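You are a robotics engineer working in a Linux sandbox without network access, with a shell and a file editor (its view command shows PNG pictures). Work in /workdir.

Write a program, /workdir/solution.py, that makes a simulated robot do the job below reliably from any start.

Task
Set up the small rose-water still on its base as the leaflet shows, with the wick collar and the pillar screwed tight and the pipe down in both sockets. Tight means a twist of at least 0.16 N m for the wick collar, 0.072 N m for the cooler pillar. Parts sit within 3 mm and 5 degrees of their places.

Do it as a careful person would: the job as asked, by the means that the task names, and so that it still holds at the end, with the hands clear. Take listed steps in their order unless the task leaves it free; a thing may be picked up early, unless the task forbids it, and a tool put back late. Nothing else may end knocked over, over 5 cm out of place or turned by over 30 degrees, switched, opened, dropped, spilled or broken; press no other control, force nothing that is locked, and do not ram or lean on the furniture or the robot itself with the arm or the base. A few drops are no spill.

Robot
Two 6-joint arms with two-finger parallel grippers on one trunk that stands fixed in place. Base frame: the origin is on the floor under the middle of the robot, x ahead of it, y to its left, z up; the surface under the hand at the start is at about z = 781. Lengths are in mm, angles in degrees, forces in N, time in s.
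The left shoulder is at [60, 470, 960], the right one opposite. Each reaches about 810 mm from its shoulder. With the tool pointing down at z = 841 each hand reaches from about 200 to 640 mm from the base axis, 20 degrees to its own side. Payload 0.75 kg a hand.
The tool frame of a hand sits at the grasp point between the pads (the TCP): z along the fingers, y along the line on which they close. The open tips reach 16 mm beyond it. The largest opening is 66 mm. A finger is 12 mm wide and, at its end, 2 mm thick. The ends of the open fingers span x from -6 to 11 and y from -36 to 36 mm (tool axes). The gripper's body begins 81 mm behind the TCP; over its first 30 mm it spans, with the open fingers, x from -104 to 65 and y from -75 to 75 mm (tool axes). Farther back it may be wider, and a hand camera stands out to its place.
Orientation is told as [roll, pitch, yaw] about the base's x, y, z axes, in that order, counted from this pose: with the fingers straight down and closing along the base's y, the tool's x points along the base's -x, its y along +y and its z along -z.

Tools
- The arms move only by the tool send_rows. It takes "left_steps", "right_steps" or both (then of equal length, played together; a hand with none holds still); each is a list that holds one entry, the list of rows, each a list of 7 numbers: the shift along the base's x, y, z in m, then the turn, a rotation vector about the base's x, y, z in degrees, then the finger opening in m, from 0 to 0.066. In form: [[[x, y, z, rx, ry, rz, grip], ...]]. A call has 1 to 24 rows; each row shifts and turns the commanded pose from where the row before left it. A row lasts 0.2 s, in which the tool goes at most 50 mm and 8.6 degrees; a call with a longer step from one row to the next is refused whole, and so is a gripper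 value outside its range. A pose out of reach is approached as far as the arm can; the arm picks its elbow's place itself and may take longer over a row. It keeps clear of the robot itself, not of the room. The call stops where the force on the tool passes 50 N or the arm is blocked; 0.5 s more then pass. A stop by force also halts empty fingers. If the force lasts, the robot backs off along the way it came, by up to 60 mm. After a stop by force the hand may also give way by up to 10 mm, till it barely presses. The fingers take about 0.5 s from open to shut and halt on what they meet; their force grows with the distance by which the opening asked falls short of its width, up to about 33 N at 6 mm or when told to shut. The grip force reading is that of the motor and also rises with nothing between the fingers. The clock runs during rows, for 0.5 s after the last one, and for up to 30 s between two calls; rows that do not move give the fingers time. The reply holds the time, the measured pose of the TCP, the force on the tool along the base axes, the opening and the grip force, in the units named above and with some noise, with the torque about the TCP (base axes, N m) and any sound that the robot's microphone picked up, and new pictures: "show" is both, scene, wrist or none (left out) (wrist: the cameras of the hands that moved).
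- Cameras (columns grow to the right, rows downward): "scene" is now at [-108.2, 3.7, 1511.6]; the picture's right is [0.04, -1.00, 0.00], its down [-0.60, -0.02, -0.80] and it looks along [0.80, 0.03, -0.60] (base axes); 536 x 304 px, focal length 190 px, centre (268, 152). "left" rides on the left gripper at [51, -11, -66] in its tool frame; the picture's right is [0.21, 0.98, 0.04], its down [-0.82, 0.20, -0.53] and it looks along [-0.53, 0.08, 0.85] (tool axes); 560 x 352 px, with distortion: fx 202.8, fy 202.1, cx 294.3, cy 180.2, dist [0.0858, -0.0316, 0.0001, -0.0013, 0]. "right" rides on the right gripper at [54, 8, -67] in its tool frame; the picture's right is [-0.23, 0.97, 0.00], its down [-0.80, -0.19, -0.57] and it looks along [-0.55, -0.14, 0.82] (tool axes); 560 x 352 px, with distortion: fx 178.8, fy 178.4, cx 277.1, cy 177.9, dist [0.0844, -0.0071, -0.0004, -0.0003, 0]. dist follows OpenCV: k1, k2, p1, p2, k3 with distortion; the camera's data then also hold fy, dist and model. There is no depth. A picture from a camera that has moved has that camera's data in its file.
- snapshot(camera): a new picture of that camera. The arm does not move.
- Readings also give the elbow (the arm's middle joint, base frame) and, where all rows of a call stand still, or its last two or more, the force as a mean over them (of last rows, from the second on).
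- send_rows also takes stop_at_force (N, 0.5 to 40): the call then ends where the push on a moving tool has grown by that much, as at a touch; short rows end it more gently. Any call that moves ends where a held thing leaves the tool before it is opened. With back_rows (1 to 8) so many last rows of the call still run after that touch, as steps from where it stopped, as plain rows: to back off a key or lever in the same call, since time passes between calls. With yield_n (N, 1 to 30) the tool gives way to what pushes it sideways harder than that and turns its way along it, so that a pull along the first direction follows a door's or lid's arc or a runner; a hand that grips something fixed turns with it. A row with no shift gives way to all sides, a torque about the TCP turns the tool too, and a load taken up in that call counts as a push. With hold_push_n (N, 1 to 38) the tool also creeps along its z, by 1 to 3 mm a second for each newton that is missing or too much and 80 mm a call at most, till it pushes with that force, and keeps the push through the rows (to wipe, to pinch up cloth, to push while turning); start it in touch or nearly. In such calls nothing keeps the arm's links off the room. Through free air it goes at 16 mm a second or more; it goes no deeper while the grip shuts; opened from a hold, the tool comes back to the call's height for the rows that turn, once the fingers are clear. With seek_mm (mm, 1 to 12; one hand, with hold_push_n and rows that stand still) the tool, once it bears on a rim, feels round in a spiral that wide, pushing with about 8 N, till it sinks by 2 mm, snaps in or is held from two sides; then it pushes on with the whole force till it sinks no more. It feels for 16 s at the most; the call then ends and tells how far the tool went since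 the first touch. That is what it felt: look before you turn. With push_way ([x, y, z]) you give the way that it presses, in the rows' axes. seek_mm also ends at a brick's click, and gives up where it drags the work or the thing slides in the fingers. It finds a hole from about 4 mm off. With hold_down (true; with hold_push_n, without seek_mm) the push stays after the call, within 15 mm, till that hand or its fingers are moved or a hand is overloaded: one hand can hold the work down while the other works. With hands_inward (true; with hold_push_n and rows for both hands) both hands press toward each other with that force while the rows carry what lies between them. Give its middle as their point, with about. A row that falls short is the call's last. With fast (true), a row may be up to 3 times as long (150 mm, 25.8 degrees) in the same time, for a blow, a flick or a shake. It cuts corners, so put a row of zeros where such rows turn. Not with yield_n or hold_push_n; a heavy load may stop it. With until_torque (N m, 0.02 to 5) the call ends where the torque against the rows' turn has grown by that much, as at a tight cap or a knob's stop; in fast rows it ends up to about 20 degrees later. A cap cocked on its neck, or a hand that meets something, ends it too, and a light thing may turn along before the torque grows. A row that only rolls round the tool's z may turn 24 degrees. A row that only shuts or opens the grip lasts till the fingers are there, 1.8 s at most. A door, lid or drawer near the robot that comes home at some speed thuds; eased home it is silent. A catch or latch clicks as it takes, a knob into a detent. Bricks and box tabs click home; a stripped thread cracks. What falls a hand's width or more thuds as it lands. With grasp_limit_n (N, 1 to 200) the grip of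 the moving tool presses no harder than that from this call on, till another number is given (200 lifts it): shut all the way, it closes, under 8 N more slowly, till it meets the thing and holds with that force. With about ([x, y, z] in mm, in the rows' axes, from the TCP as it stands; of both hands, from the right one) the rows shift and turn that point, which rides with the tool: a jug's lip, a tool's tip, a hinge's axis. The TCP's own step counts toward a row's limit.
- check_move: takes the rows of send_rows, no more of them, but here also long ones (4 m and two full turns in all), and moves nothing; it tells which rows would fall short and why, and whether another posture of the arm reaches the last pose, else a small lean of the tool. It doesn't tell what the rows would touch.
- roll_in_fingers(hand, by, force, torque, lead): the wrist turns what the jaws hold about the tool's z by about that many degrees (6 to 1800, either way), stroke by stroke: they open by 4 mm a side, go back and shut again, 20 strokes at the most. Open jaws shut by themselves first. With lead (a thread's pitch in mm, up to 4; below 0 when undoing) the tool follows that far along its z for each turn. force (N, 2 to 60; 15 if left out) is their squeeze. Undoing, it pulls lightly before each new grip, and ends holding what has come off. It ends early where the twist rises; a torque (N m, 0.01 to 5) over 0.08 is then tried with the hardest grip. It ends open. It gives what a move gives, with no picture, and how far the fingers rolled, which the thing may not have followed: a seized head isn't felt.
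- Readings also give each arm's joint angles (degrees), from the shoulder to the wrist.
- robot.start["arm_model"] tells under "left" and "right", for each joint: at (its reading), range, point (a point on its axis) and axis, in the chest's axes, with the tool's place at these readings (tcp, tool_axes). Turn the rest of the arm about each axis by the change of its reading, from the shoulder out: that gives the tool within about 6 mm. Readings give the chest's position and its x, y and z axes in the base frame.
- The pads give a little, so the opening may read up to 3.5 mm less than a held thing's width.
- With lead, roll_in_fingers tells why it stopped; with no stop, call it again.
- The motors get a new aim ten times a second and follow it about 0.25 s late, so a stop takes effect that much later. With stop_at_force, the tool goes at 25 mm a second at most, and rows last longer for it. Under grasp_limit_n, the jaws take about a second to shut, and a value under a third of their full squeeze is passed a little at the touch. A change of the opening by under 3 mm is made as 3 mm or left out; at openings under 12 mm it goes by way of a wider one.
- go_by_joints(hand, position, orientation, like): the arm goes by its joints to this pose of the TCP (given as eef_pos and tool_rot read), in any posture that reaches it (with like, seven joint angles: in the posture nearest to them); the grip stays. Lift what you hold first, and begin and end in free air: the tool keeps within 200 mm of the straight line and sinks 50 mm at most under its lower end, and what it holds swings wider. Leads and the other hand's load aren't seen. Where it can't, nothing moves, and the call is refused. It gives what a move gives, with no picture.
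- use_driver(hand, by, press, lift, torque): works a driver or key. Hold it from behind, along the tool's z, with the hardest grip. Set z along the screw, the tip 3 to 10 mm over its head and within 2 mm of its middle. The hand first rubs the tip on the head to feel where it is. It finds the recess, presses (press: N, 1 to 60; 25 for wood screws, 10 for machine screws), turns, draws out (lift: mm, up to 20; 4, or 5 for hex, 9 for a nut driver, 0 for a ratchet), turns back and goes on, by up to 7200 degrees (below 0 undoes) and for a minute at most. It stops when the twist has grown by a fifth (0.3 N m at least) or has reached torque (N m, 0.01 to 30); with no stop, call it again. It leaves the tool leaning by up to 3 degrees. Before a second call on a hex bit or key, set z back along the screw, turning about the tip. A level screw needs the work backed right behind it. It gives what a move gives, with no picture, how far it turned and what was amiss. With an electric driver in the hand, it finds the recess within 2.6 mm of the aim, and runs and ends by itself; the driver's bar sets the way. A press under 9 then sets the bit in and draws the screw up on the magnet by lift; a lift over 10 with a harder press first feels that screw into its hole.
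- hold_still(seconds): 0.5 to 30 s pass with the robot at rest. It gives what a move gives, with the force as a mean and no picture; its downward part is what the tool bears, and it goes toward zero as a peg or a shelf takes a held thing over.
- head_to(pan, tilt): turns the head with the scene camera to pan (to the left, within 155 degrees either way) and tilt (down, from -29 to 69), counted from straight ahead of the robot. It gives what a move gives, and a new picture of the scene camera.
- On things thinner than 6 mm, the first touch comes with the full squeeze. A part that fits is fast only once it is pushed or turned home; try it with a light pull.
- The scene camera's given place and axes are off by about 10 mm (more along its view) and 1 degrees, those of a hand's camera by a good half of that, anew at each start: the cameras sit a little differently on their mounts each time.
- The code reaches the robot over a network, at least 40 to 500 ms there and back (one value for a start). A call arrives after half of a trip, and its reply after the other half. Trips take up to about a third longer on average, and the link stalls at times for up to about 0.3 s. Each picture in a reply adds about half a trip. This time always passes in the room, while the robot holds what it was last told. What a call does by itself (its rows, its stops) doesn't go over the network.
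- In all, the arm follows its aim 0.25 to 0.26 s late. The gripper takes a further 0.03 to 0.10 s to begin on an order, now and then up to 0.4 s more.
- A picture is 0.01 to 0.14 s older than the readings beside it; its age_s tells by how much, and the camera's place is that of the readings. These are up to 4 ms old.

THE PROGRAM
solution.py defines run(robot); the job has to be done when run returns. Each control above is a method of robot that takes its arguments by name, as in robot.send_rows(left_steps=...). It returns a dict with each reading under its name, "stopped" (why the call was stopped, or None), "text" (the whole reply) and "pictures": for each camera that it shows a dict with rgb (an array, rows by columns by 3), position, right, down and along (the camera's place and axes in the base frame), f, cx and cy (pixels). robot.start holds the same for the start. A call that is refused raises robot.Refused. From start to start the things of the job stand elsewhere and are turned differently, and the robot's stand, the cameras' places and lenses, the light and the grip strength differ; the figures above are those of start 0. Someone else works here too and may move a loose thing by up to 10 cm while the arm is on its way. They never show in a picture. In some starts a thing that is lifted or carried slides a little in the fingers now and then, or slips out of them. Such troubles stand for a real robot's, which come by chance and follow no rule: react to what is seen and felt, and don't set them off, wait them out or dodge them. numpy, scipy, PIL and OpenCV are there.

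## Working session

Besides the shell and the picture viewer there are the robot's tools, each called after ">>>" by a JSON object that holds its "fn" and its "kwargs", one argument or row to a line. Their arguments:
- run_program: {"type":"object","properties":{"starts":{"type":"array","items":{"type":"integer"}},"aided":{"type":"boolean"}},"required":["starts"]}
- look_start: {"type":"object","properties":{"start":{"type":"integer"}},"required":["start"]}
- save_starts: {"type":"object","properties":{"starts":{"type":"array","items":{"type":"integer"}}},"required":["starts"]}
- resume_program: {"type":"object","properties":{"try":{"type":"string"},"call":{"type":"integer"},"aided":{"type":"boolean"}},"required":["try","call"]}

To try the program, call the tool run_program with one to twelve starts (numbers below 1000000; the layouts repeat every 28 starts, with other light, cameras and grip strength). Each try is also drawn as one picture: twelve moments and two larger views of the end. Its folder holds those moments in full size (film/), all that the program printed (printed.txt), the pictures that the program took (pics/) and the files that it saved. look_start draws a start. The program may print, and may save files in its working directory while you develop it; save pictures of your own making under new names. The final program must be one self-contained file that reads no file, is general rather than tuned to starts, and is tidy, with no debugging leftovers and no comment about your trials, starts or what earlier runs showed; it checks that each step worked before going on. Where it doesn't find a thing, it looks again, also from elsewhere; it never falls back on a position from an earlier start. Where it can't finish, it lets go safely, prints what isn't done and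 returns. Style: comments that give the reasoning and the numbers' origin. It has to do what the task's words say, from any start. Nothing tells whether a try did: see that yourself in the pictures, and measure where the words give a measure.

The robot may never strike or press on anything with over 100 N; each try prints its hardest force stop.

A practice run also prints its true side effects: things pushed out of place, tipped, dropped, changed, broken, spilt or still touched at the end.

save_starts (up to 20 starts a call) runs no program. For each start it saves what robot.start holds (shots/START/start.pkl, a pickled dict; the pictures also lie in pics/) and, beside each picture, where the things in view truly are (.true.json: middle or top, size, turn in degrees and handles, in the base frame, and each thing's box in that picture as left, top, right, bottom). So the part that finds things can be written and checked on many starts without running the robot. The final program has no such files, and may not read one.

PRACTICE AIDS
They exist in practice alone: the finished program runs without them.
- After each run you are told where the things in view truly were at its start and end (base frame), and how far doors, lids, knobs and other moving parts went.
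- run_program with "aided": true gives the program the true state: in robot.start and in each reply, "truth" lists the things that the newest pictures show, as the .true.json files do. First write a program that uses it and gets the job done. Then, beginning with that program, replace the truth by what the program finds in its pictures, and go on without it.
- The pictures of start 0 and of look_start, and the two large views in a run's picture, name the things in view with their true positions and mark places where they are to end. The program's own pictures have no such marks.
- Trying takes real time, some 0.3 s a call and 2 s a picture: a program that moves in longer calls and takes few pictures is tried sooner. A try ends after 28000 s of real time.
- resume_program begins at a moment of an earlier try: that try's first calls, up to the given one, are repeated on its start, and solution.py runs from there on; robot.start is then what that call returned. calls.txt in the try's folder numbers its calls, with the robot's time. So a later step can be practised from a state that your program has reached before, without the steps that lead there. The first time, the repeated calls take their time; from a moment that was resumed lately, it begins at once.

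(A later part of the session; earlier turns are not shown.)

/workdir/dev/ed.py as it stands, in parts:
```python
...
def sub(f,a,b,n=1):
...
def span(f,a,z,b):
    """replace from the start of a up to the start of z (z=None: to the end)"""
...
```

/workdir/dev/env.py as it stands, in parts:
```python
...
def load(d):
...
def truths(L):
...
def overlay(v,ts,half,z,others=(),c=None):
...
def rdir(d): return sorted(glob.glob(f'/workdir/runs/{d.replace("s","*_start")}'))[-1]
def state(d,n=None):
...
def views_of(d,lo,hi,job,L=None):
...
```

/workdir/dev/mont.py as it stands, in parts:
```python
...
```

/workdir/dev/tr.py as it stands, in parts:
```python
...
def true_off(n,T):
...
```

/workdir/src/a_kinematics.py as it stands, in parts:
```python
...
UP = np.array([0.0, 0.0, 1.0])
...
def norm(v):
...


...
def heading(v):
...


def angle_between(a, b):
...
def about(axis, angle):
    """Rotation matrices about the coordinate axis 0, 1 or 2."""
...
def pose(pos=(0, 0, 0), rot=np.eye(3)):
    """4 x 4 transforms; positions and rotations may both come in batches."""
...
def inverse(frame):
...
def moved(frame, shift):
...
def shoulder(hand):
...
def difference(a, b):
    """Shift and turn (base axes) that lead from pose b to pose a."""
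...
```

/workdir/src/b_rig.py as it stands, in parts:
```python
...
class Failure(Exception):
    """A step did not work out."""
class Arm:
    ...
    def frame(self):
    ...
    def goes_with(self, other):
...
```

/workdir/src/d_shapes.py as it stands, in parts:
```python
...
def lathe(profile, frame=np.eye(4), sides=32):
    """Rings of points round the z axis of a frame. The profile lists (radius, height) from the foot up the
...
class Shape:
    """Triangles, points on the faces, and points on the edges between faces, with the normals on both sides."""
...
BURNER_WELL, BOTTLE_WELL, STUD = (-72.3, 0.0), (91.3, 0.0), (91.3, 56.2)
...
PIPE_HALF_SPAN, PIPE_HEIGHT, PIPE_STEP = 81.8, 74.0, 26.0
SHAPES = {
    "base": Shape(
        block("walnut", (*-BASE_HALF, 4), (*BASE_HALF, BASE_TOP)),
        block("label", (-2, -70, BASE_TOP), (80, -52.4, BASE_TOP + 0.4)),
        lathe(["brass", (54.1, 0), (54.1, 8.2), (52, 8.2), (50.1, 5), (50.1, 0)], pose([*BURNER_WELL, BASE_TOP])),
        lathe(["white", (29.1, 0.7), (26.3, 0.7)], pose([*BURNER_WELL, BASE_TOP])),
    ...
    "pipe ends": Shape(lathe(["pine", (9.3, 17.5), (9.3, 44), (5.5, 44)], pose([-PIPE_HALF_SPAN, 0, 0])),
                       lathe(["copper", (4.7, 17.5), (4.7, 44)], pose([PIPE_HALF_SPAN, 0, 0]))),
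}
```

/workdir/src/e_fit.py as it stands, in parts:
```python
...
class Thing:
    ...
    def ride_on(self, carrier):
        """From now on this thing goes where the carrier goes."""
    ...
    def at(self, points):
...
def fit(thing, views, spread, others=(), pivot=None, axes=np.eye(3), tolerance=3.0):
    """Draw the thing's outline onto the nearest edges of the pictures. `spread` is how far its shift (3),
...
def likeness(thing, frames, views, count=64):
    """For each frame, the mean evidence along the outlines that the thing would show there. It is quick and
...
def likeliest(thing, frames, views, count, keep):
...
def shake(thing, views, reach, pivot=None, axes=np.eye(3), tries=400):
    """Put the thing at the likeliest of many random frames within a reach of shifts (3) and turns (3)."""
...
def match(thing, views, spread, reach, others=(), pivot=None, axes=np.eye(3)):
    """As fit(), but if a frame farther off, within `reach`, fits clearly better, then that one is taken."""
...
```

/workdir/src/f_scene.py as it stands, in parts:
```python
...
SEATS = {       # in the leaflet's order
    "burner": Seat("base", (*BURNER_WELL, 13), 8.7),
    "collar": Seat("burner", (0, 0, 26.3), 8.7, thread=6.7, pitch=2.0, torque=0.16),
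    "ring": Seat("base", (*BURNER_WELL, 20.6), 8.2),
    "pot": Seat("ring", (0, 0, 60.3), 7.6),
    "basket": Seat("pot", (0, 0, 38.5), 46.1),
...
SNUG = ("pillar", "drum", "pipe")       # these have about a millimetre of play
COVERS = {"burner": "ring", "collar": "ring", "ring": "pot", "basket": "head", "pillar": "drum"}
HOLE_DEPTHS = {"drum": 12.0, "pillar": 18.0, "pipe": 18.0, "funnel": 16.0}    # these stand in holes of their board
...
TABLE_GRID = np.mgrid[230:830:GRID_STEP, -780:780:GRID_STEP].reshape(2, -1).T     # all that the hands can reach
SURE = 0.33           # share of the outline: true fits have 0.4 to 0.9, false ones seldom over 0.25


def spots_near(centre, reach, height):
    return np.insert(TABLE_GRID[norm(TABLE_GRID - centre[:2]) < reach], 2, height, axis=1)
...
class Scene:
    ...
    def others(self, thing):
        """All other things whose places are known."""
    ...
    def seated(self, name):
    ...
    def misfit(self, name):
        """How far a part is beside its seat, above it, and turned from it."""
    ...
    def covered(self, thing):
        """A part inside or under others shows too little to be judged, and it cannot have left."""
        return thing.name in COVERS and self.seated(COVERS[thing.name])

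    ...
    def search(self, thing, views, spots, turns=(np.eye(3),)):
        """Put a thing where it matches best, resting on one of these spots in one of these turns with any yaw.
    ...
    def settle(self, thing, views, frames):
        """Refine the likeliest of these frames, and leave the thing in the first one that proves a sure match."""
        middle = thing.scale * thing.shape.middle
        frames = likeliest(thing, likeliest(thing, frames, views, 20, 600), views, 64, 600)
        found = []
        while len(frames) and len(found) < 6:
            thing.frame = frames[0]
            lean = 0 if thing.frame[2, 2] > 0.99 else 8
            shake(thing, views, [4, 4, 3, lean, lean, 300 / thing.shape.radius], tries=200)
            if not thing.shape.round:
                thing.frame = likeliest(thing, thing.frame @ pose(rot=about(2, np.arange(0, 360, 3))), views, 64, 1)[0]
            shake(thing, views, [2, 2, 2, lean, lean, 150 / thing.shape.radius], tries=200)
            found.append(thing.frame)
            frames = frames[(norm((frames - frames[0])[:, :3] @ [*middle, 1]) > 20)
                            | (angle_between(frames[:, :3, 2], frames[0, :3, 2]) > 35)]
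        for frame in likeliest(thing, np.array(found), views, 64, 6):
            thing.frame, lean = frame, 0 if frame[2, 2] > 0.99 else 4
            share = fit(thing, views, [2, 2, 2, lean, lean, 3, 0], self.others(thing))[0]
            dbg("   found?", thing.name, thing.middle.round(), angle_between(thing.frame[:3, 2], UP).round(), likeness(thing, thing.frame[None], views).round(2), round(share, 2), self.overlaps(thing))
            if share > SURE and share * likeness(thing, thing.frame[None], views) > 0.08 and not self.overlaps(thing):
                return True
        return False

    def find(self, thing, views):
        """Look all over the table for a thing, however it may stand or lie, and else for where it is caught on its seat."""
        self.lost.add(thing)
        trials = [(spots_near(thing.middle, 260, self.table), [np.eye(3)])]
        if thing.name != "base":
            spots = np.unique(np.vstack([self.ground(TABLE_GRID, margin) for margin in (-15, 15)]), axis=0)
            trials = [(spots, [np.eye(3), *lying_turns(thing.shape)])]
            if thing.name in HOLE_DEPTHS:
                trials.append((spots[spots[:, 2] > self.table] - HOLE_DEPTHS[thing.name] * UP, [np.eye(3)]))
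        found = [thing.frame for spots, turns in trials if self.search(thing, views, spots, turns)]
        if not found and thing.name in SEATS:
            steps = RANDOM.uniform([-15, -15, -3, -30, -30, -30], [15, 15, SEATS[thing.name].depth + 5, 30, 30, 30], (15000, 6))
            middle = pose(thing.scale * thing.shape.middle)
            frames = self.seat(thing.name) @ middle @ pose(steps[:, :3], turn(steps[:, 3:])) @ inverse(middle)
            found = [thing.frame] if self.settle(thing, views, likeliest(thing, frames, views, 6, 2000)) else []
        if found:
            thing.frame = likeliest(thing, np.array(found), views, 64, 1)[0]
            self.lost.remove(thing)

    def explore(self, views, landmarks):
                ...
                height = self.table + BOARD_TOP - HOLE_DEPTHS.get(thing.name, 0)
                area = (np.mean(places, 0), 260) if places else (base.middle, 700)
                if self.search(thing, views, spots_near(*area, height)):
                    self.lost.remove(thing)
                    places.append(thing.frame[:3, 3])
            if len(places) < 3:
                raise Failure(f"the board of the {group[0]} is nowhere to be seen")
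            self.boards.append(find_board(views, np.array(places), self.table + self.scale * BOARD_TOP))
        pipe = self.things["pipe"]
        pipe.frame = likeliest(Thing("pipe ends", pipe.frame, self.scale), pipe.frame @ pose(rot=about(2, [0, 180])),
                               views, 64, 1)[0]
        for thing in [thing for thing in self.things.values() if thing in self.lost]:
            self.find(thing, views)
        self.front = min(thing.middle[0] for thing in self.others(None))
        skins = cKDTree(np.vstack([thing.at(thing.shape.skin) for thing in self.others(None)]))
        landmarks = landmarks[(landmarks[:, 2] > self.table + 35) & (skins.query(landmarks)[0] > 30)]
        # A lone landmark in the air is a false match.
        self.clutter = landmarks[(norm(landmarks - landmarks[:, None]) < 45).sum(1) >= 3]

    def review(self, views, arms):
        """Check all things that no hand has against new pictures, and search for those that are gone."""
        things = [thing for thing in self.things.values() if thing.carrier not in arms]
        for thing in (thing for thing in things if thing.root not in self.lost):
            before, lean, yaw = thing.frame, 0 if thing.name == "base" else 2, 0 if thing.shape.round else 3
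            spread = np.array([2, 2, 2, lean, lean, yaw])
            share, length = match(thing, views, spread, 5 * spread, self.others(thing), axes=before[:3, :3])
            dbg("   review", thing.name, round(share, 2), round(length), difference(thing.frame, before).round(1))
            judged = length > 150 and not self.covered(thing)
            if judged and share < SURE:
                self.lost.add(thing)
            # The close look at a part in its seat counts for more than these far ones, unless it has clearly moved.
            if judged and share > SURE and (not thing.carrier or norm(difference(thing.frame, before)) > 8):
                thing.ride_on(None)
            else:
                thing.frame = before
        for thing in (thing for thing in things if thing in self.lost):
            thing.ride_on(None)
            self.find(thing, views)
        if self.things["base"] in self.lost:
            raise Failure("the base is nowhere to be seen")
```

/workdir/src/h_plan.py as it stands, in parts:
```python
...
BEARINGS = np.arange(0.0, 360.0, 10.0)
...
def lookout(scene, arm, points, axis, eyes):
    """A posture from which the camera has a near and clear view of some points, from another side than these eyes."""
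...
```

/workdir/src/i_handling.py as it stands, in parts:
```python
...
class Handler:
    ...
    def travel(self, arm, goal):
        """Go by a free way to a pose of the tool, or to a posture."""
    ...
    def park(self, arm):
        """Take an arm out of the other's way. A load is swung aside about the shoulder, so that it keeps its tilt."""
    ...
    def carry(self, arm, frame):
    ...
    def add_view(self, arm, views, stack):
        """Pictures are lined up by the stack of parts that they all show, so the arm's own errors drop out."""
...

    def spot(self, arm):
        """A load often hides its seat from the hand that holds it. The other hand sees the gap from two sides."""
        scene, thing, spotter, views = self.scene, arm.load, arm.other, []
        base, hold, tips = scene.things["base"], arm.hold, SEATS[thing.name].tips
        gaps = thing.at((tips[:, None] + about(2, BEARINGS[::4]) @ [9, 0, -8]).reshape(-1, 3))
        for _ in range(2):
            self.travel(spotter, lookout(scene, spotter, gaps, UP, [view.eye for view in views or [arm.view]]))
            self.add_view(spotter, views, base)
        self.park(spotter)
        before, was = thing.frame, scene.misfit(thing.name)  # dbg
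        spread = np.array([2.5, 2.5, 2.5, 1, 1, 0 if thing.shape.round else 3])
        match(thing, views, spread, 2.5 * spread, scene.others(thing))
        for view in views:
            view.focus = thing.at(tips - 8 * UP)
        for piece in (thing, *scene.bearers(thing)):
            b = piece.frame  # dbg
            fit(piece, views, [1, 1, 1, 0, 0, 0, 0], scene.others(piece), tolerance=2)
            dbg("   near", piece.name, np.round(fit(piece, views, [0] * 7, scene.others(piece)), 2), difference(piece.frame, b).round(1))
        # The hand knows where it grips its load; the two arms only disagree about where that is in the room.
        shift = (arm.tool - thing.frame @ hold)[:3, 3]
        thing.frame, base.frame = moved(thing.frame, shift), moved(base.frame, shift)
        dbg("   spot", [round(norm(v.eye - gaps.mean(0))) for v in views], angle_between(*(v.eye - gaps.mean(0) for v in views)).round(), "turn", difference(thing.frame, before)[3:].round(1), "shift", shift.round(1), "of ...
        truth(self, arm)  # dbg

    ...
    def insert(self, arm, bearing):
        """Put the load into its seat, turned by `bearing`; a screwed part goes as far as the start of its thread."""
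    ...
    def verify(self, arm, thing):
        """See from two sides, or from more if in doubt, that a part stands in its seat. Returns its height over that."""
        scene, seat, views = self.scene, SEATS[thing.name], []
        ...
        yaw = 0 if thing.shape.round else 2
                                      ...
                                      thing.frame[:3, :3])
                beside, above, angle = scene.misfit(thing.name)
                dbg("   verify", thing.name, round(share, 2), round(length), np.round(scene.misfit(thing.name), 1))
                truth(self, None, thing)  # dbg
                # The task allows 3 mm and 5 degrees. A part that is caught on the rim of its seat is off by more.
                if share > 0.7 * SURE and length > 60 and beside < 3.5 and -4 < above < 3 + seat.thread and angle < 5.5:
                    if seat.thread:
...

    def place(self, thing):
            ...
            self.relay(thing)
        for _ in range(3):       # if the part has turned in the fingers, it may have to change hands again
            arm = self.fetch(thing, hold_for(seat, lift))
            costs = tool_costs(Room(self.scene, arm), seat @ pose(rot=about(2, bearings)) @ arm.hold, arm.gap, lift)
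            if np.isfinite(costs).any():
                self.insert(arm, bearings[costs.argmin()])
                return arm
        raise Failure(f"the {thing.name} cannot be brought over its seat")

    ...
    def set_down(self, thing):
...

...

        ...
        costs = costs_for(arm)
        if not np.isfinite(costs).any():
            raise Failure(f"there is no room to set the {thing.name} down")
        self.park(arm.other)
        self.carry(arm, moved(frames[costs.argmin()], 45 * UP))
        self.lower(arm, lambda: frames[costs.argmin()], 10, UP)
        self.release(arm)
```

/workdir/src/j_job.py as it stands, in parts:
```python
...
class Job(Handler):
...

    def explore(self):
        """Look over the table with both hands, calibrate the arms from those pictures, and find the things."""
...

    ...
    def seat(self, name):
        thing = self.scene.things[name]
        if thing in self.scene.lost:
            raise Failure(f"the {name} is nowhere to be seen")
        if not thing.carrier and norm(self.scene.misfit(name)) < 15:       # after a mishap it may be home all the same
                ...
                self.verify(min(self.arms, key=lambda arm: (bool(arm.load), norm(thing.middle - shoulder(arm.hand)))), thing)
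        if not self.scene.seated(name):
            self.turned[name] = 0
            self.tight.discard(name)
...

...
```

```bash
cd /workdir/dev; cat > t3.py <<'E'
from env import *
for d in sys.argv[1:]:
    job=state(d); sc=job.scene; T=job.rig.robot.truth; b=sc.things['base']; out=[]
    for k in ('ring','pot','head','drum','pipe'):
        t=sc.things[k]; at=np.zeros(3); n=k
        while n!='base': at+=SEATS[n].place; n=SEATS[n].parent
        e=(t.middle-b.at(at+t.shape.middle))@b.frame[:3,:3]; tr=np.array(true_off(k,T).split('[')[1].split(']')[0].split(),float)
        out.append(f"{k} {e[0]:.1f},{e[1]:.1f} ({tr[0]:.1f},{tr[1]:.1f})")
    print(d,' '.join(out))
E
python3 t3.py 041s11 041s21 041s17 041s5 041s14 041s20 041s6 041s12 041s15
```

```text
041s11 ring -0.6,-0.9 (0.7,1.1) pot 0.4,-0.5 (0.3,2.4) head -0.0,-1.2 (-0.2,3.8) drum 0.4,-0.9 (0.0,-0.2) pipe 0.1,-3.1 (-0.4,0.1)
041s21 ring 0.3,-0.2 (0.9,-1.4) pot 0.8,0.2 (0.7,-2.4) head 1.7,-0.7 (0.6,-3.4) drum 2.4,1.6 (-0.4,1.0) pipe 1.5,0.0 (-0.1,-2.6)
041s17 ring 0.4,-0.3 (-0.6,-0.8) pot -1.2,0.1 (-1.6,-1.8) head -1.4,0.0 (-0.7,-2.8) drum 1.5,0.2 (-0.4,0.4) pipe 1.3,-2.0 (-0.8,-2.6)
041s5 ring 0.5,-1.6 (-0.7,0.6) pot 1.4,-0.5 (-1.9,1.4) head 1.2,-0.4 (-2.7,0.2) drum -0.4,-1.2 (-1.2,-1.3) pipe 0.4,-2.3 (-2.4,-1.6)
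041s14 ring 0.0,0.7 (0.8,1.1) pot 1.8,1.1 (0.8,1.1) head 1.4,1.0 (-0.1,1.3) drum -1.3,-0.5 (-0.7,0.5) pipe 0.9,-0.2 (-0.3,-0.6)
041s20 ring -0.1,-0.2 (-0.4,-0.4) pot -0.4,0.8 (-1.2,0.8) head -1.5,1.0 (-1.4,-0.2) drum 0.6,-0.5 (-0.4,-0.1) pipe -0.7,-1.7 (-0.5,-1.7)
041s6 ring 0.4,0.8 (0.7,-0.5) pot 0.7,1.0 (-0.3,-0.7) head 0.5,0.2 (-0.3,-0.7) drum 1.3,0.4 (-1.4,-0.2) pipe 0.6,-0.3 (-0.6,-1.1)
041s12 ring 0.8,-0.1 (-0.2,-0.3) pot 0.4,0.7 (-1.2,-0.1) head 0.4,0.7 (-1.2,-0.1) drum -0.1,0.1 (-1.4,-0.8) pipe 0.6,-1.4 (-2.1,-2.2)
041s15 ring -0.1,1.1 (0.2,0.8) pot 0.7,1.3 (0.2,0.8) head -0.0,0.6 (0.2,0.8) drum 0.1,0.4 (0.4,-0.2) pipe 0.1,-0.9 (0.1,-1.0)
```

```bash
cd /workdir/dev; cat > t4.py <<'E'
from env import *
dbg=lambda *a:None
def refit(sc,views,lean=0):
    base=sc.things['base']; stack=[t for t in sc.things.values() if t.goes_with(base)]
    car={t:t.carrier for t in stack}
    for t in stack: t.ride_on(None)
    for t in stack:
        if t.name in('base','ring','pot','head'):
            t.frame=pose(t.frame[:3,3],about(2,heading(t.frame[:3,0])))
            fit(t,views,[2,2,2,0,0,0 if t.shape.round else 1,0],sc.others(t))
    for t in stack: t.ride_on(car[t])
for d in sys.argv[1:]:
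    L=load(rdir(d)); marks={l.split()[1][0]+'-'+l.split()[2]:int(l.split()[4]) for l in list(open(rdir(d)+'/dbg.txt'))[::-1] if l.startswith('== ') and len(l.split())>5 and l.split()[4].isdigit()}
    n=marks['s-pipe']; out=[]
    job=state(d,n); T=truths(L[:n+1]); tr=np.array(true_off('head',T).split('[')[1].split(']')[0].split(),float)
    tilt=angle_between(job.scene.things['base'].frame[:3,2],UP)
    sets=[views_of(d,marks[k]-6,marks[k],job,L)[-2:] for k in('s-bottle','s-funnel','s-drum','s-pipe')]
    for views in sets+[sum(sets,[]),views_of(d,marks['s-bottle'],n,job,L)[::2]]:
        job=state(d,n); sc=job.scene; refit(sc,views); b=sc.things['base']
        e=(sc.things['head'].middle-b.at([*BURNER_WELL,0]))@b.frame[:3,:3]; out.append(f"{e[0]:.1f},{e[1]:.1f}")
    print(d,'tilt',tilt.round(1),tr[:2],' | '.join(out))
E
python3 t4.py 041s11 041s21 041s17 041s5 041s14 041s20 041s6 041s12 041s15
```

```text
041s11 tilt 0.3 [-0.2  1.5] -0.6,0.7 | -0.7,1.3 | -0.5,0.8 | 0.1,-0.2 | -0.5,1.1 | -0.6,1.0
041s21 tilt 0.3 [ 0.7 -2.4] 2.9,-1.1 | 2.2,-1.4 | 2.4,-0.7 | 2.2,-1.6 | 1.8,-1.4 | 1.1,-2.3
041s17 tilt 0.1 [-2.6 -1.7] -0.7,-0.2 | -0.1,-0.9 | -0.0,-0.5 | -1.4,0.2 | -0.7,-1.7 | -1.9,-1.0
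041s5 tilt 0.1 [-2.9  1.2] 0.9,-0.2 | -0.2,0.6 | -0.1,-0.5 | 0.0,1.5 | 0.1,0.4 | -1.0,1.4
041s14 tilt 0.2 [0.8 1.1] 2.5,1.8 | -0.5,2.0 | -0.7,1.2 | 3.3,1.0 | 0.7,1.3 | 0.6,1.4
041s20 tilt 0.1 [-2.2  1. ] -2.6,0.2 | -3.3,-0.8 | -3.1,1.3 | -0.1,3.9 | -0.2,1.8 | -0.5,1.2
041s6 tilt 0.7 [-0.3 -0.7] 1.7,-0.4 | 1.6,-1.4 | 1.6,-1.3 | 0.5,-1.2 | 1.2,-1.2 | 0.6,-1.6
041s12 tilt 0.1 [-2.1  0. ] -0.2,2.2 | -0.2,1.7 | 0.3,2.6 | -0.5,-1.5 | -0.6,0.1 | -1.3,-0.9
041s15 tilt 0.1 [-1.7  1. ] 0.5,1.2 | 0.7,-0.6 | 0.8,0.2 | -0.3,1.2 | -0.7,0.8 | -1.3,1.4
```

```bash
cd /workdir/dev; cat > t5.py <<'E'
from env import *
dbg=lambda *a:None
res={}
for d in sys.argv[1:]:
    L=load(rdir(d)); marks={l.split()[1][0]+'-'+l.split()[2]:int(l.split()[4]) for l in list(open(rdir(d)+'/dbg.txt'))[::-1] if l.startswith('== ') and len(l.split())>5 and l.split()[4].isdigit()}
    for name,k in (('ring','s-ring'),('pot','s-pot'),('basket','s-basket'),('head','s-head'),('bottle','s-bottle'),('funnel','s-funnel'),('drum','s-drum'),('pipe','s-pipe')):
        job=state(d,marks[k]); sc=job.scene; views=views_of(d,marks[k]-6,marks[k],job,L)[-2:]; t=sc.things[name]; seat=SEATS[name]
        t.frame=sc.seat(name); yaw=0 if t.shape.round else 2
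        s,l=match(t,views,[1,1,1.5,1.5,1.5,yaw],[4,4,10,8,8,3*yaw],sc.others(t),seat.lead,t.frame[:3,:3]); b,a,an=sc.misfit(name)
        res.setdefault(name,[]).append(f"{s:.2f}{'!' if s>0.7*SURE and l>60 and b<3.5 and -4<a<3 and an<5.5 else ''}")
for k in res: print(k,*res[k])
E
python3 t5.py 041s11 041s21 041s17 041s5 041s14 041s20 041s6 041s12 041s15 041s16; cd ..;  grep -h "verify " runs/04[01]_start*/dbg.txt | tr -d '[]' | sort -k3,3n | awk '{n[$2]++; if(n[$2]<8) a[$2]=a[$2]" "$3} END{for(k in a) print "present, lowest of", n[k], k, a[k]}'
```

```text
ring 0.20 0.14 0.17 0.31 0.34 0.33 0.27 0.18 0.25 0.26
pot 0.28! 0.16 0.23 0.26 0.15 0.27! 0.24! 0.25! 0.29! 0.22
basket 0.48! 0.15 0.20 0.22 0.34! 0.31! 0.11 0.19 0.24! 0.30!
head 0.19 0.28! 0.29! 0.32! 0.26! 0.34! 0.22 0.32! 0.23! 0.27!
bottle 0.21 0.18 0.27 0.14 0.12 0.08 0.09 0.03 0.06 0.09
funnel 0.28 0.14 0.16 0.11 0.12 0.42! 0.24! 0.31! 0.14 0.24!
drum 0.14 0.15 0.12 0.10 0.23 0.20 0.27 0.12 0.17 0.25
pipe 0.08 0.25! 0.24! 0.16 0.17 0.14 0.21 0.23 0.17 0.18
present, lowest of 17 funnel  0.69 0.71 0.72 0.74 0.77 0.77 0.79
present, lowest of 13 pipe  0.63 0.65 0.65 0.65 0.66 0.66 0.66
present, lowest of 34 pillar  0.62 0.71 0.74 0.74 0.75 0.77 0.78
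present, lowest of 17 basket  0.34 0.35 0.42 0.45 0.45 0.46 0.47
present, lowest of 51 drum  0.07 0.08 0.08 0.14 0.29 0.29 0.3
present, lowest of 17 ring  0.71 0.73 0.74 0.74 0.75 0.75 0.77
present, lowest of 17 pot  0.71 0.72 0.74 0.74 0.74 0.76 0.77
present, lowest of 36 burner  0.46 0.47 0.47 0.49 0.49 0.53 0.53
present, lowest of 17 bottle  0.58 0.61 0.62 0.62 0.62 0.64 0.64
present, lowest of 17 head  0.56 0.56 0.58 0.6 0.6 0.6 0.61
present, lowest of 36 collar  0.43 0.45 0.48 0.48 0.48 0.5 0.5
```

```bash
cd /workdir; grep -n "focus" src/c_camera.py; grep -h " review " runs/0{39,40,41}_start*/dbg.txt | awk '$4>150' | sort -k3,3n | awk '{n[$2]++; if($3>0.25 && $3<0.5) a[$2]=a[$2]" "$3*100} END{for(k in n) print n[k], k, a[k]}' | cut -c1-250; cd dev; cat > t6.py <<'E'
from env import *
dbg=lambda *a:None
SHAPES['knob']=Shape(lathe(["steel",(2.3,34),(2.3, 46), (5.6, 46), (5.6, 58.8), (0, 58.8)]))
res={}; ims=[]
for d in sys.argv[1:]:
    L=load(rdir(d)); marks={l.split()[1][0]+'-'+l.split()[2]:int(l.split()[4]) for l in list(open(rdir(d)+'/dbg.txt'))[::-1] if l.startswith('== ') and len(l.split())>5 and l.split()[4].isdigit()}
    for k in ('s-basket','s-head'):
        job=state(d,marks[k]); sc=job.scene; views=views_of(d,marks[k]-6,marks[k],job,L)[-2:]; b=sc.things['basket']; base=sc.things['base']
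        for v in views:
            f=base.frame; fit(base,[v],[2,2,1.5,.2,.2,1,0],sc.others(base)); v.frame=f@inverse(base.frame)@v.frame; base.frame=f
        t=Thing('knob',sc.seat('basket'),sc.scale)
        s,l=fit(t,views,[1,1,1.5,0,0,0,0],sc.others(b))
        res.setdefault(k,[]).append(f"{s:.2f}/{l:.0f}")
        if k=='s-head': ims.append(np.vstack([overlay(v,b,32,2,sc.others(b),c=t.middle) for v in views]))
for k in res: print(k,*res[k])
cv2.imwrite('m2.png',np.hstack(ims))
E
python3 t6.py 041s11 041s21 041s17 041s5 041s14 041s20 041s6 041s12 041s15 041s16
```

```text
23:        self.focus = None       # if set, only what is near these points counts as seen
70:        if self.focus is not None:
71:            ahead &= norm(points[..., None, :] - self.focus).min(-1) < 42
55 funnel  43 44 49 49 49
52 pillar  48 49
54 pipe  39 46
53 drum  48 48 49 49
47 basket  33 39 45 49
56 base 
56 ring 
53 pot  34 44
16 burner 
50 head  29 38 43 48 49
54 bottle 
20 collar  32 34 36 36
s-basket 0.09/121 0.07/240 0.14/203 0.01/131 0.02/199 0.09/197 0.10/207 0.15/210 0.23/231 0.12/180
s-head 0.62/189 0.54/296 0.53/237 0.43/231 0.57/198 0.44/203 0.27/255 0.46/233 0.42/245 0.45/225
```

View /workdir/dev/m2.png

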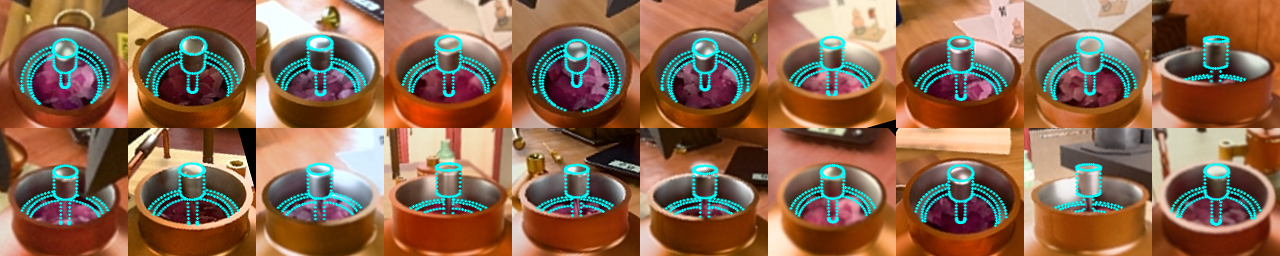

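```bash
cd /workdir
cd dev; cat ed.py; cat > e1.py <<'E'
from ed import *
sub('f','''            shake(thing, views, [4, 4, 3, lean, lean, 300 / thing.shape.radius], tries=200)
''','''            if lean:       # it may be propped on an edge
                shake(thing, views, [8, 8, 6, 25, 25, 25], tries=900)
            shake(thing, views, [4, 4, 3, lean, lean, 300 / thing.shape.radius], tries=200)
''')
E
python3 e1.py; cat > t1.py <<'E'
from env import *
L=load(rdir('041s16'))
for lo,hi in ((1172,1222),(1222,1268),(1268,1314)):
    job=state('041s16',hi); sc=job.scene;  views=views_of('041s16',lo,hi,job,L); t0=time.time()
    sc.find(sc.things['head'],views); print(sc.things['head'] in sc.lost,time.time()-t0)
E
python3 t1.py | grep -v "\[0.[01][0-2]\?\]"
```

```text
import glob
def sub(f,a,b,n=1):
    p=glob.glob(f'/workdir/src/{f}_*.py')[0]; s=open(p).read(); assert s.count(a)==n,(f,s.count(a),a[:70]); open(p,'w').write(s.replace(a,b))
def span(f,a,z,b):
    """replace from the start of a up to the start of z (z=None: to the end)"""
    p=glob.glob(f'/workdir/src/{f}_*.py')[0]; s=open(p).read(); assert s.count(a)==1,(f,s.count(a),a[:70]); i=s.index(a); j=len(s) if z is None else s.index(z,i+1); open(p,'w').write(s[:i]+b+s[j:])
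   found? head [529. 681. 824.] 172.0 [0.17] 0.34 False
   found? head [779. 365. 823.] 0.0 [0.15] 0.25 False
   found? head [ 823. -136.  809.] 120.0 [0.14] 0.26 False
   found? head [ 800. -115.  815.] 119.0 [0.13] 0.25 False
   found? head [ 822. -155.  830.] 0.0 [0.13] 0.29 False
   found? head [535. 102. 997.] 14.0 [0.07] 0.2 False
True 17.6749267578125
   found? head [447. 144. 824.] 100.0 [0.24] 0.47 False
False 15.304237604141235
   found? head [447. 144. 824.] 99.0 [0.28] 0.52 False
False 16.52920699119568
```

```bash
cd /workdir/dev; cat > e1.py <<'E'
from ed import *
sub('d','''                       lathe(["copper", (4.7, 17.5), (4.7, 44)], pose([PIPE_HALF_SPAN, 0, 0]))),
''','''                       lathe(["copper", (4.7, 17.5), (4.7, 44)], pose([PIPE_HALF_SPAN, 0, 0]))),
    # In the air they differ by this stretch of the long leg.
    "pipe tip": Shape(lathe(["copper", (0, 0), (4.7, 0), (4.7, PIPE_STEP - 3)], pose([PIPE_HALF_SPAN, 0, 0]))),
    # Only its knob tells a basket in the pot from the rings of an empty neck.
    "basket knob": Shape(lathe(["steel", (2.3, 34), (2.3, 46), (5.6, 46), (5.6, 58.8), (0, 58.8)])),
''')
sub('f','"basket": "head", "pillar"','"basket": "pot", "pillar"')
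sub('f','''false ones seldom over 0.25
''','''false ones seldom over 0.25
# Over an empty seat a false fit may reach 0.35, and most parts that are there show 0.55 or more. Three are fainter.
PRESENT = {**dict.fromkeys(SEATS, 0.42), "base": SURE, "burner": SURE, "collar": SURE, "basket": 0.27}
''')
sub('f','return thing.name in COVERS and self.seated(COVERS[thing.name])','return thing.name in COVERS and self.seated(thing.name) and self.seated(COVERS[thing.name])')
sub('f','''    def find(self, thing, views):
        """Look all over the table for a thing, however it may stand or lie, and else for where it is caught on its seat."""
''','''    def find(self, thing, views, rivals=()):
        """Look all over the table for a thing, however it may stand or lie, and else for where it is caught on its seat.
        `rivals` are frames in which it already matches fairly."""
''')
sub('f','found = [thing.frame for spots, turns in trials if self.search(thing, views, spots, turns)]','found = [*rivals, *(thing.frame for spots, turns in trials if self.search(thing, views, spots, turns))]')
span('f','''        pipe = self.things["pipe"]
        pipe.frame = likeliest''','''        for thing in [thing for thing in self.things.values() if thing in self.lost]''','''        self.turn_pipe("pipe ends", views)
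''')
sub('f','''    def explore(self''','''    def turn_pipe(self, clue, views):
        """Take the pipe to be the other way round if this detail of it then shows clearly better."""
        pipe = self.things["pipe"]
        frames = pipe.frame @ pose(rot=about(2, [0, 180]))
        kept, turned = likeness(Thing(clue, pipe.frame, self.scale), frames, views)
        dbg("   ends", round(kept, 2), round(turned, 2))
        pipe.frame = frames[int(turned > kept + 0.05)]

    def explore(self''')
sub('f','''        things = [thing for thing in self.things.values() if thing.carrier not in arms]
''','''        things, faint = [thing for thing in self.things.values() if thing.carrier not in arms], {}
''')
sub('f','''            if judged and share < SURE:
                self.lost.add(thing)
''','''            if judged and share < max(PRESENT[thing.name], SURE):
                self.lost.add(thing)
                faint[thing] = [thing.frame] * bool(share > SURE)
''')
sub('f','''            self.find(thing, views)
        if self.things["base"]''','''            self.find(thing, views, faint.get(thing, ()))
        if self.things["base"]''')

span('i','    def spot(self, arm):','        before, was =','''    def side_views(self, arm, points):
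        """A hand sees little of its own load and of what lies under it. The other hand looks from two sides."""
        views = []
        for _ in range(2):
            self.travel(arm.other, lookout(self.scene, arm.other, points, UP, [view.eye for view in views or [arm.view]]))
            self.add_view(arm.other, views, self.scene.things["base"])
        self.park(arm.other)
        return views

    def sight_pipe(self, arm):
        """See which of the pipe's legs is the long one, and whether it has rolled about its sleeve.
        Returns by how many degrees it lies otherwise than was thought."""
        scene, pipe, before = self.scene, arm.load, arm.load.frame
        views = self.side_views(arm, pipe.at([(side * PIPE_HALF_SPAN, y, 10) for side in (-1, 1) for y in (-15, 0, 15)]))
        sleeve = pose(pipe.scale * PIPE_HEIGHT * UP)
        rolls = pose(rot=about(0, np.arange(-180, 180, 2)))
        pipe.frame = likeliest(pipe, before @ sleeve @ rolls @ inverse(sleeve), views, 64, 1)[0]
        for _ in range(2):
            share, _ = match(pipe, views, [3, 3, 3, 4, 2, 2], [8, 5, 8, 15, 8, 4], scene.others(pipe), PIPE_HEIGHT * UP,
                             before[:3, :3])
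            scene.turn_pipe("pipe tip", views)
        dbg("   sight", round(share, 2), difference(inverse(before) @ pipe.frame @ sleeve, sleeve).round(1))
        if share < SURE:
            pipe.frame = before
            raise Failure("it is not clear how the pipe lies in the fingers")
        pipe.frame = moved(pipe.frame, (before - pipe.frame)[:3] @ sleeve[:, 3])      # the hand knows where the sleeve is
        return norm(difference(pipe.frame, before)[3:])

    def spot(self, arm):
        """Measure the gap between a load and its seat with the other hand's camera."""
        scene, thing, base = self.scene, arm.load, self.scene.things["base"]
        hold, tips = arm.hold, SEATS[thing.name].tips
        gaps = thing.at((tips[:, None] + about(2, BEARINGS[::4]) @ [9, 0, -8]).reshape(-1, 3))
        views = self.side_views(arm, gaps)
''')
sub('i','''        match(thing, views, spread, 2.5 * spread, scene.others(thing))
''','''        share, length = match(thing, views, spread, 2.5 * spread, scene.others(thing))
        dbg("   whole", round(share, 2), round(length))
        if share < SURE and length > 150:
            thing.frame = arm.tool @ inverse(hold)
            raise Failure(f"it is not clear how the {thing.name} lies in the fingers")
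''')
sub('i','''                beside, above, angle = scene.misfit(thing.name)
''','''                if thing.name == "basket":
                    share, _ = fit(Thing("basket knob", thing.frame, thing.scale), views, [1, 1, 1, 0, 0, 0, 0],
                                   scene.others(thing))
                beside, above, angle = scene.misfit(thing.name)
''')
sub('i','if share > 0.7 * SURE and length > 60 and beside','if share > PRESENT[thing.name] and length > 60 and beside')
sub('i','''        for _ in range(3):       # if the part''','''        for _ in range(4):       # if the part''')
sub('i','''            if np.isfinite(costs).any():
                self.insert(arm, bearings[costs.argmin()])
                return arm
''','''            if not np.isfinite(costs).any():
                continue
            if thing.name == "pipe":
                self.carry(arm, moved(seat, lift * UP))
                if self.sight_pipe(arm) > 12:
                    continue
            self.insert(arm, bearings[costs.argmin()])
            return arm
''')
span('j','''        if thing in self.scene.lost:
            raise Failure(f"the {name} is nowhere''','''        if not self.scene.seated(name):
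            self.turned''','''        lost = thing in self.scene.lost
        if lost or not thing.carrier and norm(self.scene.misfit(name)) < 15:     # after a mishap it may be home all the same
            place = self.scene.seat(name)[:3, 3]
            self.scene.lost.discard(thing)
            with suppress(Failure):
                self.verify(min(self.arms, key=lambda arm: (bool(arm.load), norm(place - shoulder(arm.hand)))), thing)
            if lost and not self.scene.seated(name):
                self.scene.lost.add(thing)
                raise Failure(f"the {name} is nowhere to be seen")
''')
E
python3 e1.py; cat rec.py; cat mock.py | head -80
```

```text
# ---- dev only: recorder
import pickle, time, sys, os, glob
np.set_printoptions(linewidth=200, suppress=True, precision=2)
exec(open('/workdir/dev/tr.py').read())
class Rec:
    def __init__(s, robot):
        s.r = robot; s.start = robot.start; s.Refused = robot.Refused
        s.f = open('log.pkl', 'wb'); s.n = 0; s.put('start', {}, robot.start)
        s.truth = {}; s.see(robot.start)
    def see(s, r):
        for t in r.get('truth') or []: s.truth[t['name']] = t
        if r.get('heard'): dbg('SOUND', s.n, r['heard'])
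    def put(s, name, a, r):
        pickle.dump((name, a, r), s.f); s.f.flush()
    def __getattr__(s, name):
        def f(**a):
            r = getattr(s.r, name)(**a); s.n += 1; s.put(name, a, r); s.see(r); return r
        return f
_dbg = open('dbg.txt', 'w')
def dbg(*a): print(*a, file=_dbg, flush=True)
def keep(job, views, errors, landmarks, sightings):
    pickle.dump((errors, landmarks, sightings, [v.frame for v in views]), open('cal2.pkl', 'wb')); dbg('sightings', sightings.astype(int))
def truth(job, arm, thing=None):
    T = job.rig.robot.truth
    if not T: return
    thing = thing or arm.load
    dbg('     TRUE', job.rig.robot.n, true_off(thing.name, T))
def mark(job, what, name):
    pickle.dump(pack(job), open(f'st_{job.rig.robot.n:04d}.pkl', 'wb')); dbg('==', what, name, 'call', job.rig.robot.n, 't', job.rig.reply['time_s'])
def report(job):
    mark(job, 'end', ''); r = job.rig.robot
    if r.truth:
        r.snapshot(camera='scene')
        for n in SEATS: dbg('FINAL', true_off(n, r.truth))
def _explore(job, plain=Job.explore):
    r = job.rig.robot
    if r.start['time_s'] < 1: return plain(job)
    for f in sorted(glob.glob('/workdir/runs/*/st_*.pkl'))[::-1]:
        S = pickle.load(open(f, 'rb'))
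        if abs(S['t'] - r.start['time_s']) < 20 and all(norm(np.array(S['p'][h]) - r.start[h + '_eef_pos']) < 8 for h in HANDS) and S['start'] == os.getcwd().split('start')[-1]: break
    else: raise Exception('no state')
    dbg('resumed', f); unpack(job, S); r.n = int(f[-8:-4]); r.truth = {**S['truth'], **r.truth} if r.truth or 'truth' in r.start else {}
    for a in job.arms: job.rig.snapshot(a.hand)
Job.explore = _explore
"""offline kinematic mock: python3 mock.py LAYOUT[:drop1,drop2[:seed]] ...  (runs /workdir/solution.py built with rec)"""
import sys,os,time,traceback
sys.path.insert(0,'/workdir/dev'); from tab import truth as layout
os.makedirs(f'/tmp/mock{os.getpid()}',exist_ok=True); os.chdir(f'/tmp/mock{os.getpid()}')
exec(compile(open('/workdir/solution.py').read(),'/workdir/solution.py','exec'))
EDG={}
def picture_edges(rgb): return EDG[int(rgb[0,0,0])+256*int(rgb[0,0,1])]
Arm.lag=lambda s,q: s.trim[0]+s.drag*(s.trim[1]-s.trim[0])
def make_scene(s):
    T=layout(s)
    for d in glob.glob(f'/workdir/runs/03*_start{s}/log.pkl')[:1]:
        f=open(d,'rb')
        for _ in range(12): T={**{t['name']:t for t in pickle.load(f)[2].get('truth',[])},**T}
    sc=Scene(); sc.things={n:tthing(n,T) for n in ('base',*SEATS)}; sc.scale=sc.things['base'].scale; sc.things['base'].frame=moved(sc.things['base'].frame,2*UP); sc.table=sc.things['base'].frame[2,3]
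    for n,g in (('still pot board',('pot','ring','head','burner','basket')),('still cooler board',('pillar','bottle','drum','pipe','collar'))):
        sc.boards.append(Slab(pose([*T[n]['centre'][:2],sc.table+22],about(2,T[n]['yaw'])),np.array(T[n]['size'][:2])/2) if n in T else Slab(pose([*np.mean([sc.things[k].middle[:2] for k in g],0),sc.table+22]),np.array([140,110])))
    sc.front=min(t.middle[0] for t in sc.things.values()); sc.clutter=np.zeros((1,3)); return sc
class Hand:
    def __init__(s,h): s.hand=h; s.frame=forward(h,PARKED)[2]; s.gap=66.; s.on=None; s.off=np.zeros(3)
    def goes_with(s,o): return s is o
class Mock:
    class Refused(Exception): pass
    def __init__(s,lay,drops,seed):
        s.sc=make_scene(lay); s.H={h:Hand(h) for h in HANDS}; s.t=0.; s.drops=drops; s.rng=np.random.default_rng(seed); s.wait=s.rng.integers(1,9); s.T={h:np.zeros(3) for h in HANDS}
        st=pickle.load(open(f'/workdir/shots/{lay}/start.pkl','rb')); s.pic=st['pictures']; s.br={h:View(h,st).bracket for h in HANDS}; s.start=s.reply()
    def reply(s,cams=(),stopped=None):
        r=dict(time_s=round(s.t,1),stopped=stopped,text='',pictures={})
        for h,a in s.H.items():
            r|={h+'_eef_pos':a.frame[:3,3].tolist(),h+'_tool_rot':Rotation.from_matrix(a.frame[:3,:3]@TOOL_DOWN).as_euler('xyz',degrees=True).tolist(),h+'_joint angles':np.insert(backward(h,a.frame),2,0).tolist(),h+'_finger_gap':round(a.gap,1),h+'_grip_force':0,h+'_contact_force':[0,0,0],h+'_ft_torque':s.T[h].tolist()}
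        for c in cams:
            F=s.H[c].frame@s.br[c]; k=len(EDG)%60000; rgb=np.zeros((352,560,3),np.uint8); rgb[0,0,:2]=k%256,k//256
            r['pictures'][c]=dict(s.pic[c],rgb=rgb,position=F[:3,3],right=F[:3,0],down=F[:3,1],along=F[:3,2]); v=View(c,r); ts=[Thing(t.name,t.frame,t.scale) for t in s.sc.things.values()]
            a=s.rng.uniform(0,7,900); P=[s.rng.uniform(0,[560,352],(900,2))]; N=[np.c_[np.cos(a),np.sin(a)]]
            for t in ts:
                l,n,w=visible_outline(t,v,[o for o in ts if o is not t]); m=(np.sin(l@[.2,.13,.3])<.7); P.append(v.pixels(t.at(l[m]))); N.append(n[m])
            P,N=np.vstack(P),np.vstack(N); P=np.vstack([P+d*N[:,::-1]*[1,-1] for d in(-1,0,1)]); EDG[k]=(P+s.rng.normal(0,.2,P.shape),np.tile(N,(3,1)),np.full(len(P),10.))
            if k>80: EDG[k-80]=None
        return r
    def snapshot(s,camera): return s.reply([camera])
    def head_to(s,**k): return s.reply()
    def go_by_joints(s,hand,position,orientation,like): s.H[hand].frame=pose(position,Rotation.from_euler('xyz',orientation,degrees=True).as_matrix()@TOOL_DOWN); return s.reply()
    def send_rows(s,show=None,grasp_limit_n=None,**steps):
        sc=s.sc; stopped=None
        for k,(rows,) in steps.items():
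            a=s.H[k[:-6]]; o=s.H['left' if a.hand=='right' else 'right']; assert 0<len(rows)<=24; s.T[a.hand]=np.zeros(3)
            for r in map(np.array,rows):
                assert norm(r[:3])<=.05 and norm(r[3:6])<=8.6 and 0<=r[6]<=.066; s.t+=.2
                t=a.on if a.on and a.on.name!='base' else None
                if t and t.carrier is a and SEATS[t.name].thread and norm(r[3:6])>3 and np.all(np.abs(np.subtract(sc.misfit(t.name),[0,SEATS[t.name].thread,0]))<[2,3,4]): t.ride_on(sc.things[SEATS[t.name].parent]); t.frame=sc.seat(t.name)@pose(SEATS[t.name].thread*UP)
                a.frame=pose(a.frame[:3,3]+1000*r[:3]-a.off,turn(r[3:6])@a.frame[:3,:3]); assert backward(a.hand,a.frame)[2]>12; a.off=np.zeros(3)
                if t and t.carrier is a and SEATS[t.name].thread and sc.misfit(t.name)[0]<3 and -15<sc.misfit(t.name)[1]<SEATS[t.name].thread: a.off=(SEATS[t.name].thread-sc.misfit(t.name)[1])*t.frame[:3,2]; a.frame=moved(a.frame,a.off)
                if t and SEATS[t.name].thread and sc.seated(t.name):
                    h=max(sc.misfit(t.name)[1]+r[3:6]@t.frame[:3,2]*SEATS[t.name].pitch/360,0); t.frame=sc.seat(t.name)@pose(h*UP); s.T[a.hand]=.3*t.frame[:3,2]*(h<1e-6)
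                if r[6]==0 and not a.on and a.gap>0:
                    g,a.gap=a.gap,0.
                    for t in sc.others(sc.things['base']) if s.t>40 else sc.others(None):
                        p=transform(inverse(a.frame),t.at(t.shape.skin)); p=p[(abs(p[:,0]-2.5)<5)&(abs(p[:,2]-6)<10)&(abs(p[:,1])<g/2+1)]
                        if len(p) and max(np.ptp(p[:,1]),4)>a.gap: a.gap=max(np.ptp(p[:,1]),4); a.on=t
                    if a.on and a.on.name=='collar' and sc.seated('collar') and not o.on: a.on=sc.things['burner']
                    if a.on and not(a.on.name!='base' and SEATS[a.on.name].thread and sc.seated(a.on.name)): a.on.ride_on(a)
                elif r[6]>0:
                    a.gap=1000*r[6]; t,a.on=a.on,None
                    if t and t.name=='base': t.ride_on(None); t.frame=pose([*t.frame[:2,3],sc.table],about(2,heading(t.frame[:3,0])))
                    if t and t.carrier is a:
                        t.ride_on(None); b,h,an=sc.misfit(t.name)
                        if o.on and o.on.goes_with(t): o.on=t; t.ride_on(o)
                        elif b<2.5 and h<SEATS[t.name].depth+2 and an<6: t.ride_on(sc.things[SEATS[t.name].parent]); t.frame=sc.seat(t.name)@pose(SEATS[t.name].thread*UP)
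            t=a.on
            if t and t.carrier is a and s.drops and t.name==s.drops[0] and norm(np.array(rows)[:,:3]).sum()>.02:
                s.wait-=2
                if s.wait<=0:
                    s.drops.pop(0); s.wait=s.rng.integers(1,9); a.on=None; a.gap=0.; t.ride_on(None); stopped='the held thing left the tool'; st=lying_turns(t.shape)
                    while True:
                        R=about(2,s.rng.uniform(0,360))@st[s.rng.integers(len(st))]; xy=s.rng.normal(t.middle[:2],80)[None]; p=sc.ground(xy,.6*t.shape.radius)[0]; e=t.scale*(t.shape.skin[::5]-t.shape.middle)@R.T; p=p-e[:,2].min()*UP
                        if xy[0,0]>sc.front and sc.ground(xy,.6*t.shape.radius)[0,2]==sc.ground(xy,-10)[0,2] and cKDTree(np.vstack([x.at(x.shape.skin[::3]) for x in sc.others(t) if x.name!='base'])).query(p+e)[0].min()>8: break
                    t.frame=pose(p,R)@pose(-t.scale*t.shape.middle); print('   DROP',t.name,p.round(),angle_between(R[:,2],UP).round())
        s.t+=.7; return s.reply([k[:-6] for k in steps] if show else (),stopped)
for arg in sys.argv[1:]:
    lay,drops,seed=(arg.split(':')+['','0'][arg.count(':'):])[:3]; t0=time.time(); _dbg=open(f'/tmp/mock_{arg}.txt','w'); print('##',arg)
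    def ex(job):
```

```bash
cd /workdir/dev; tail -n +80 mock.py
```

```text
    def ex(job):
        job.scene=make_scene(int(lay))
        for a in job.arms: job.rig.snapshot(a.hand)
    Job.explore=ex; Rec.put=lambda *a:0
    try: m=Mock(int(lay),[d for d in drops.split(',') if d],int(seed)); run(m); print('  ',round(m.t),'sim s',round(time.time()-t0),'s',__import__('resource').getrusage(0).ru_maxrss//1024,'MB; not home:',[n for n in SEATS if not m.sc.seated(n) or m.sc.misfit(n)[1]>.1],flush=True)
    except Exception: print(''.join(traceback.format_exc().splitlines(True)[-8:]),flush=True)
```

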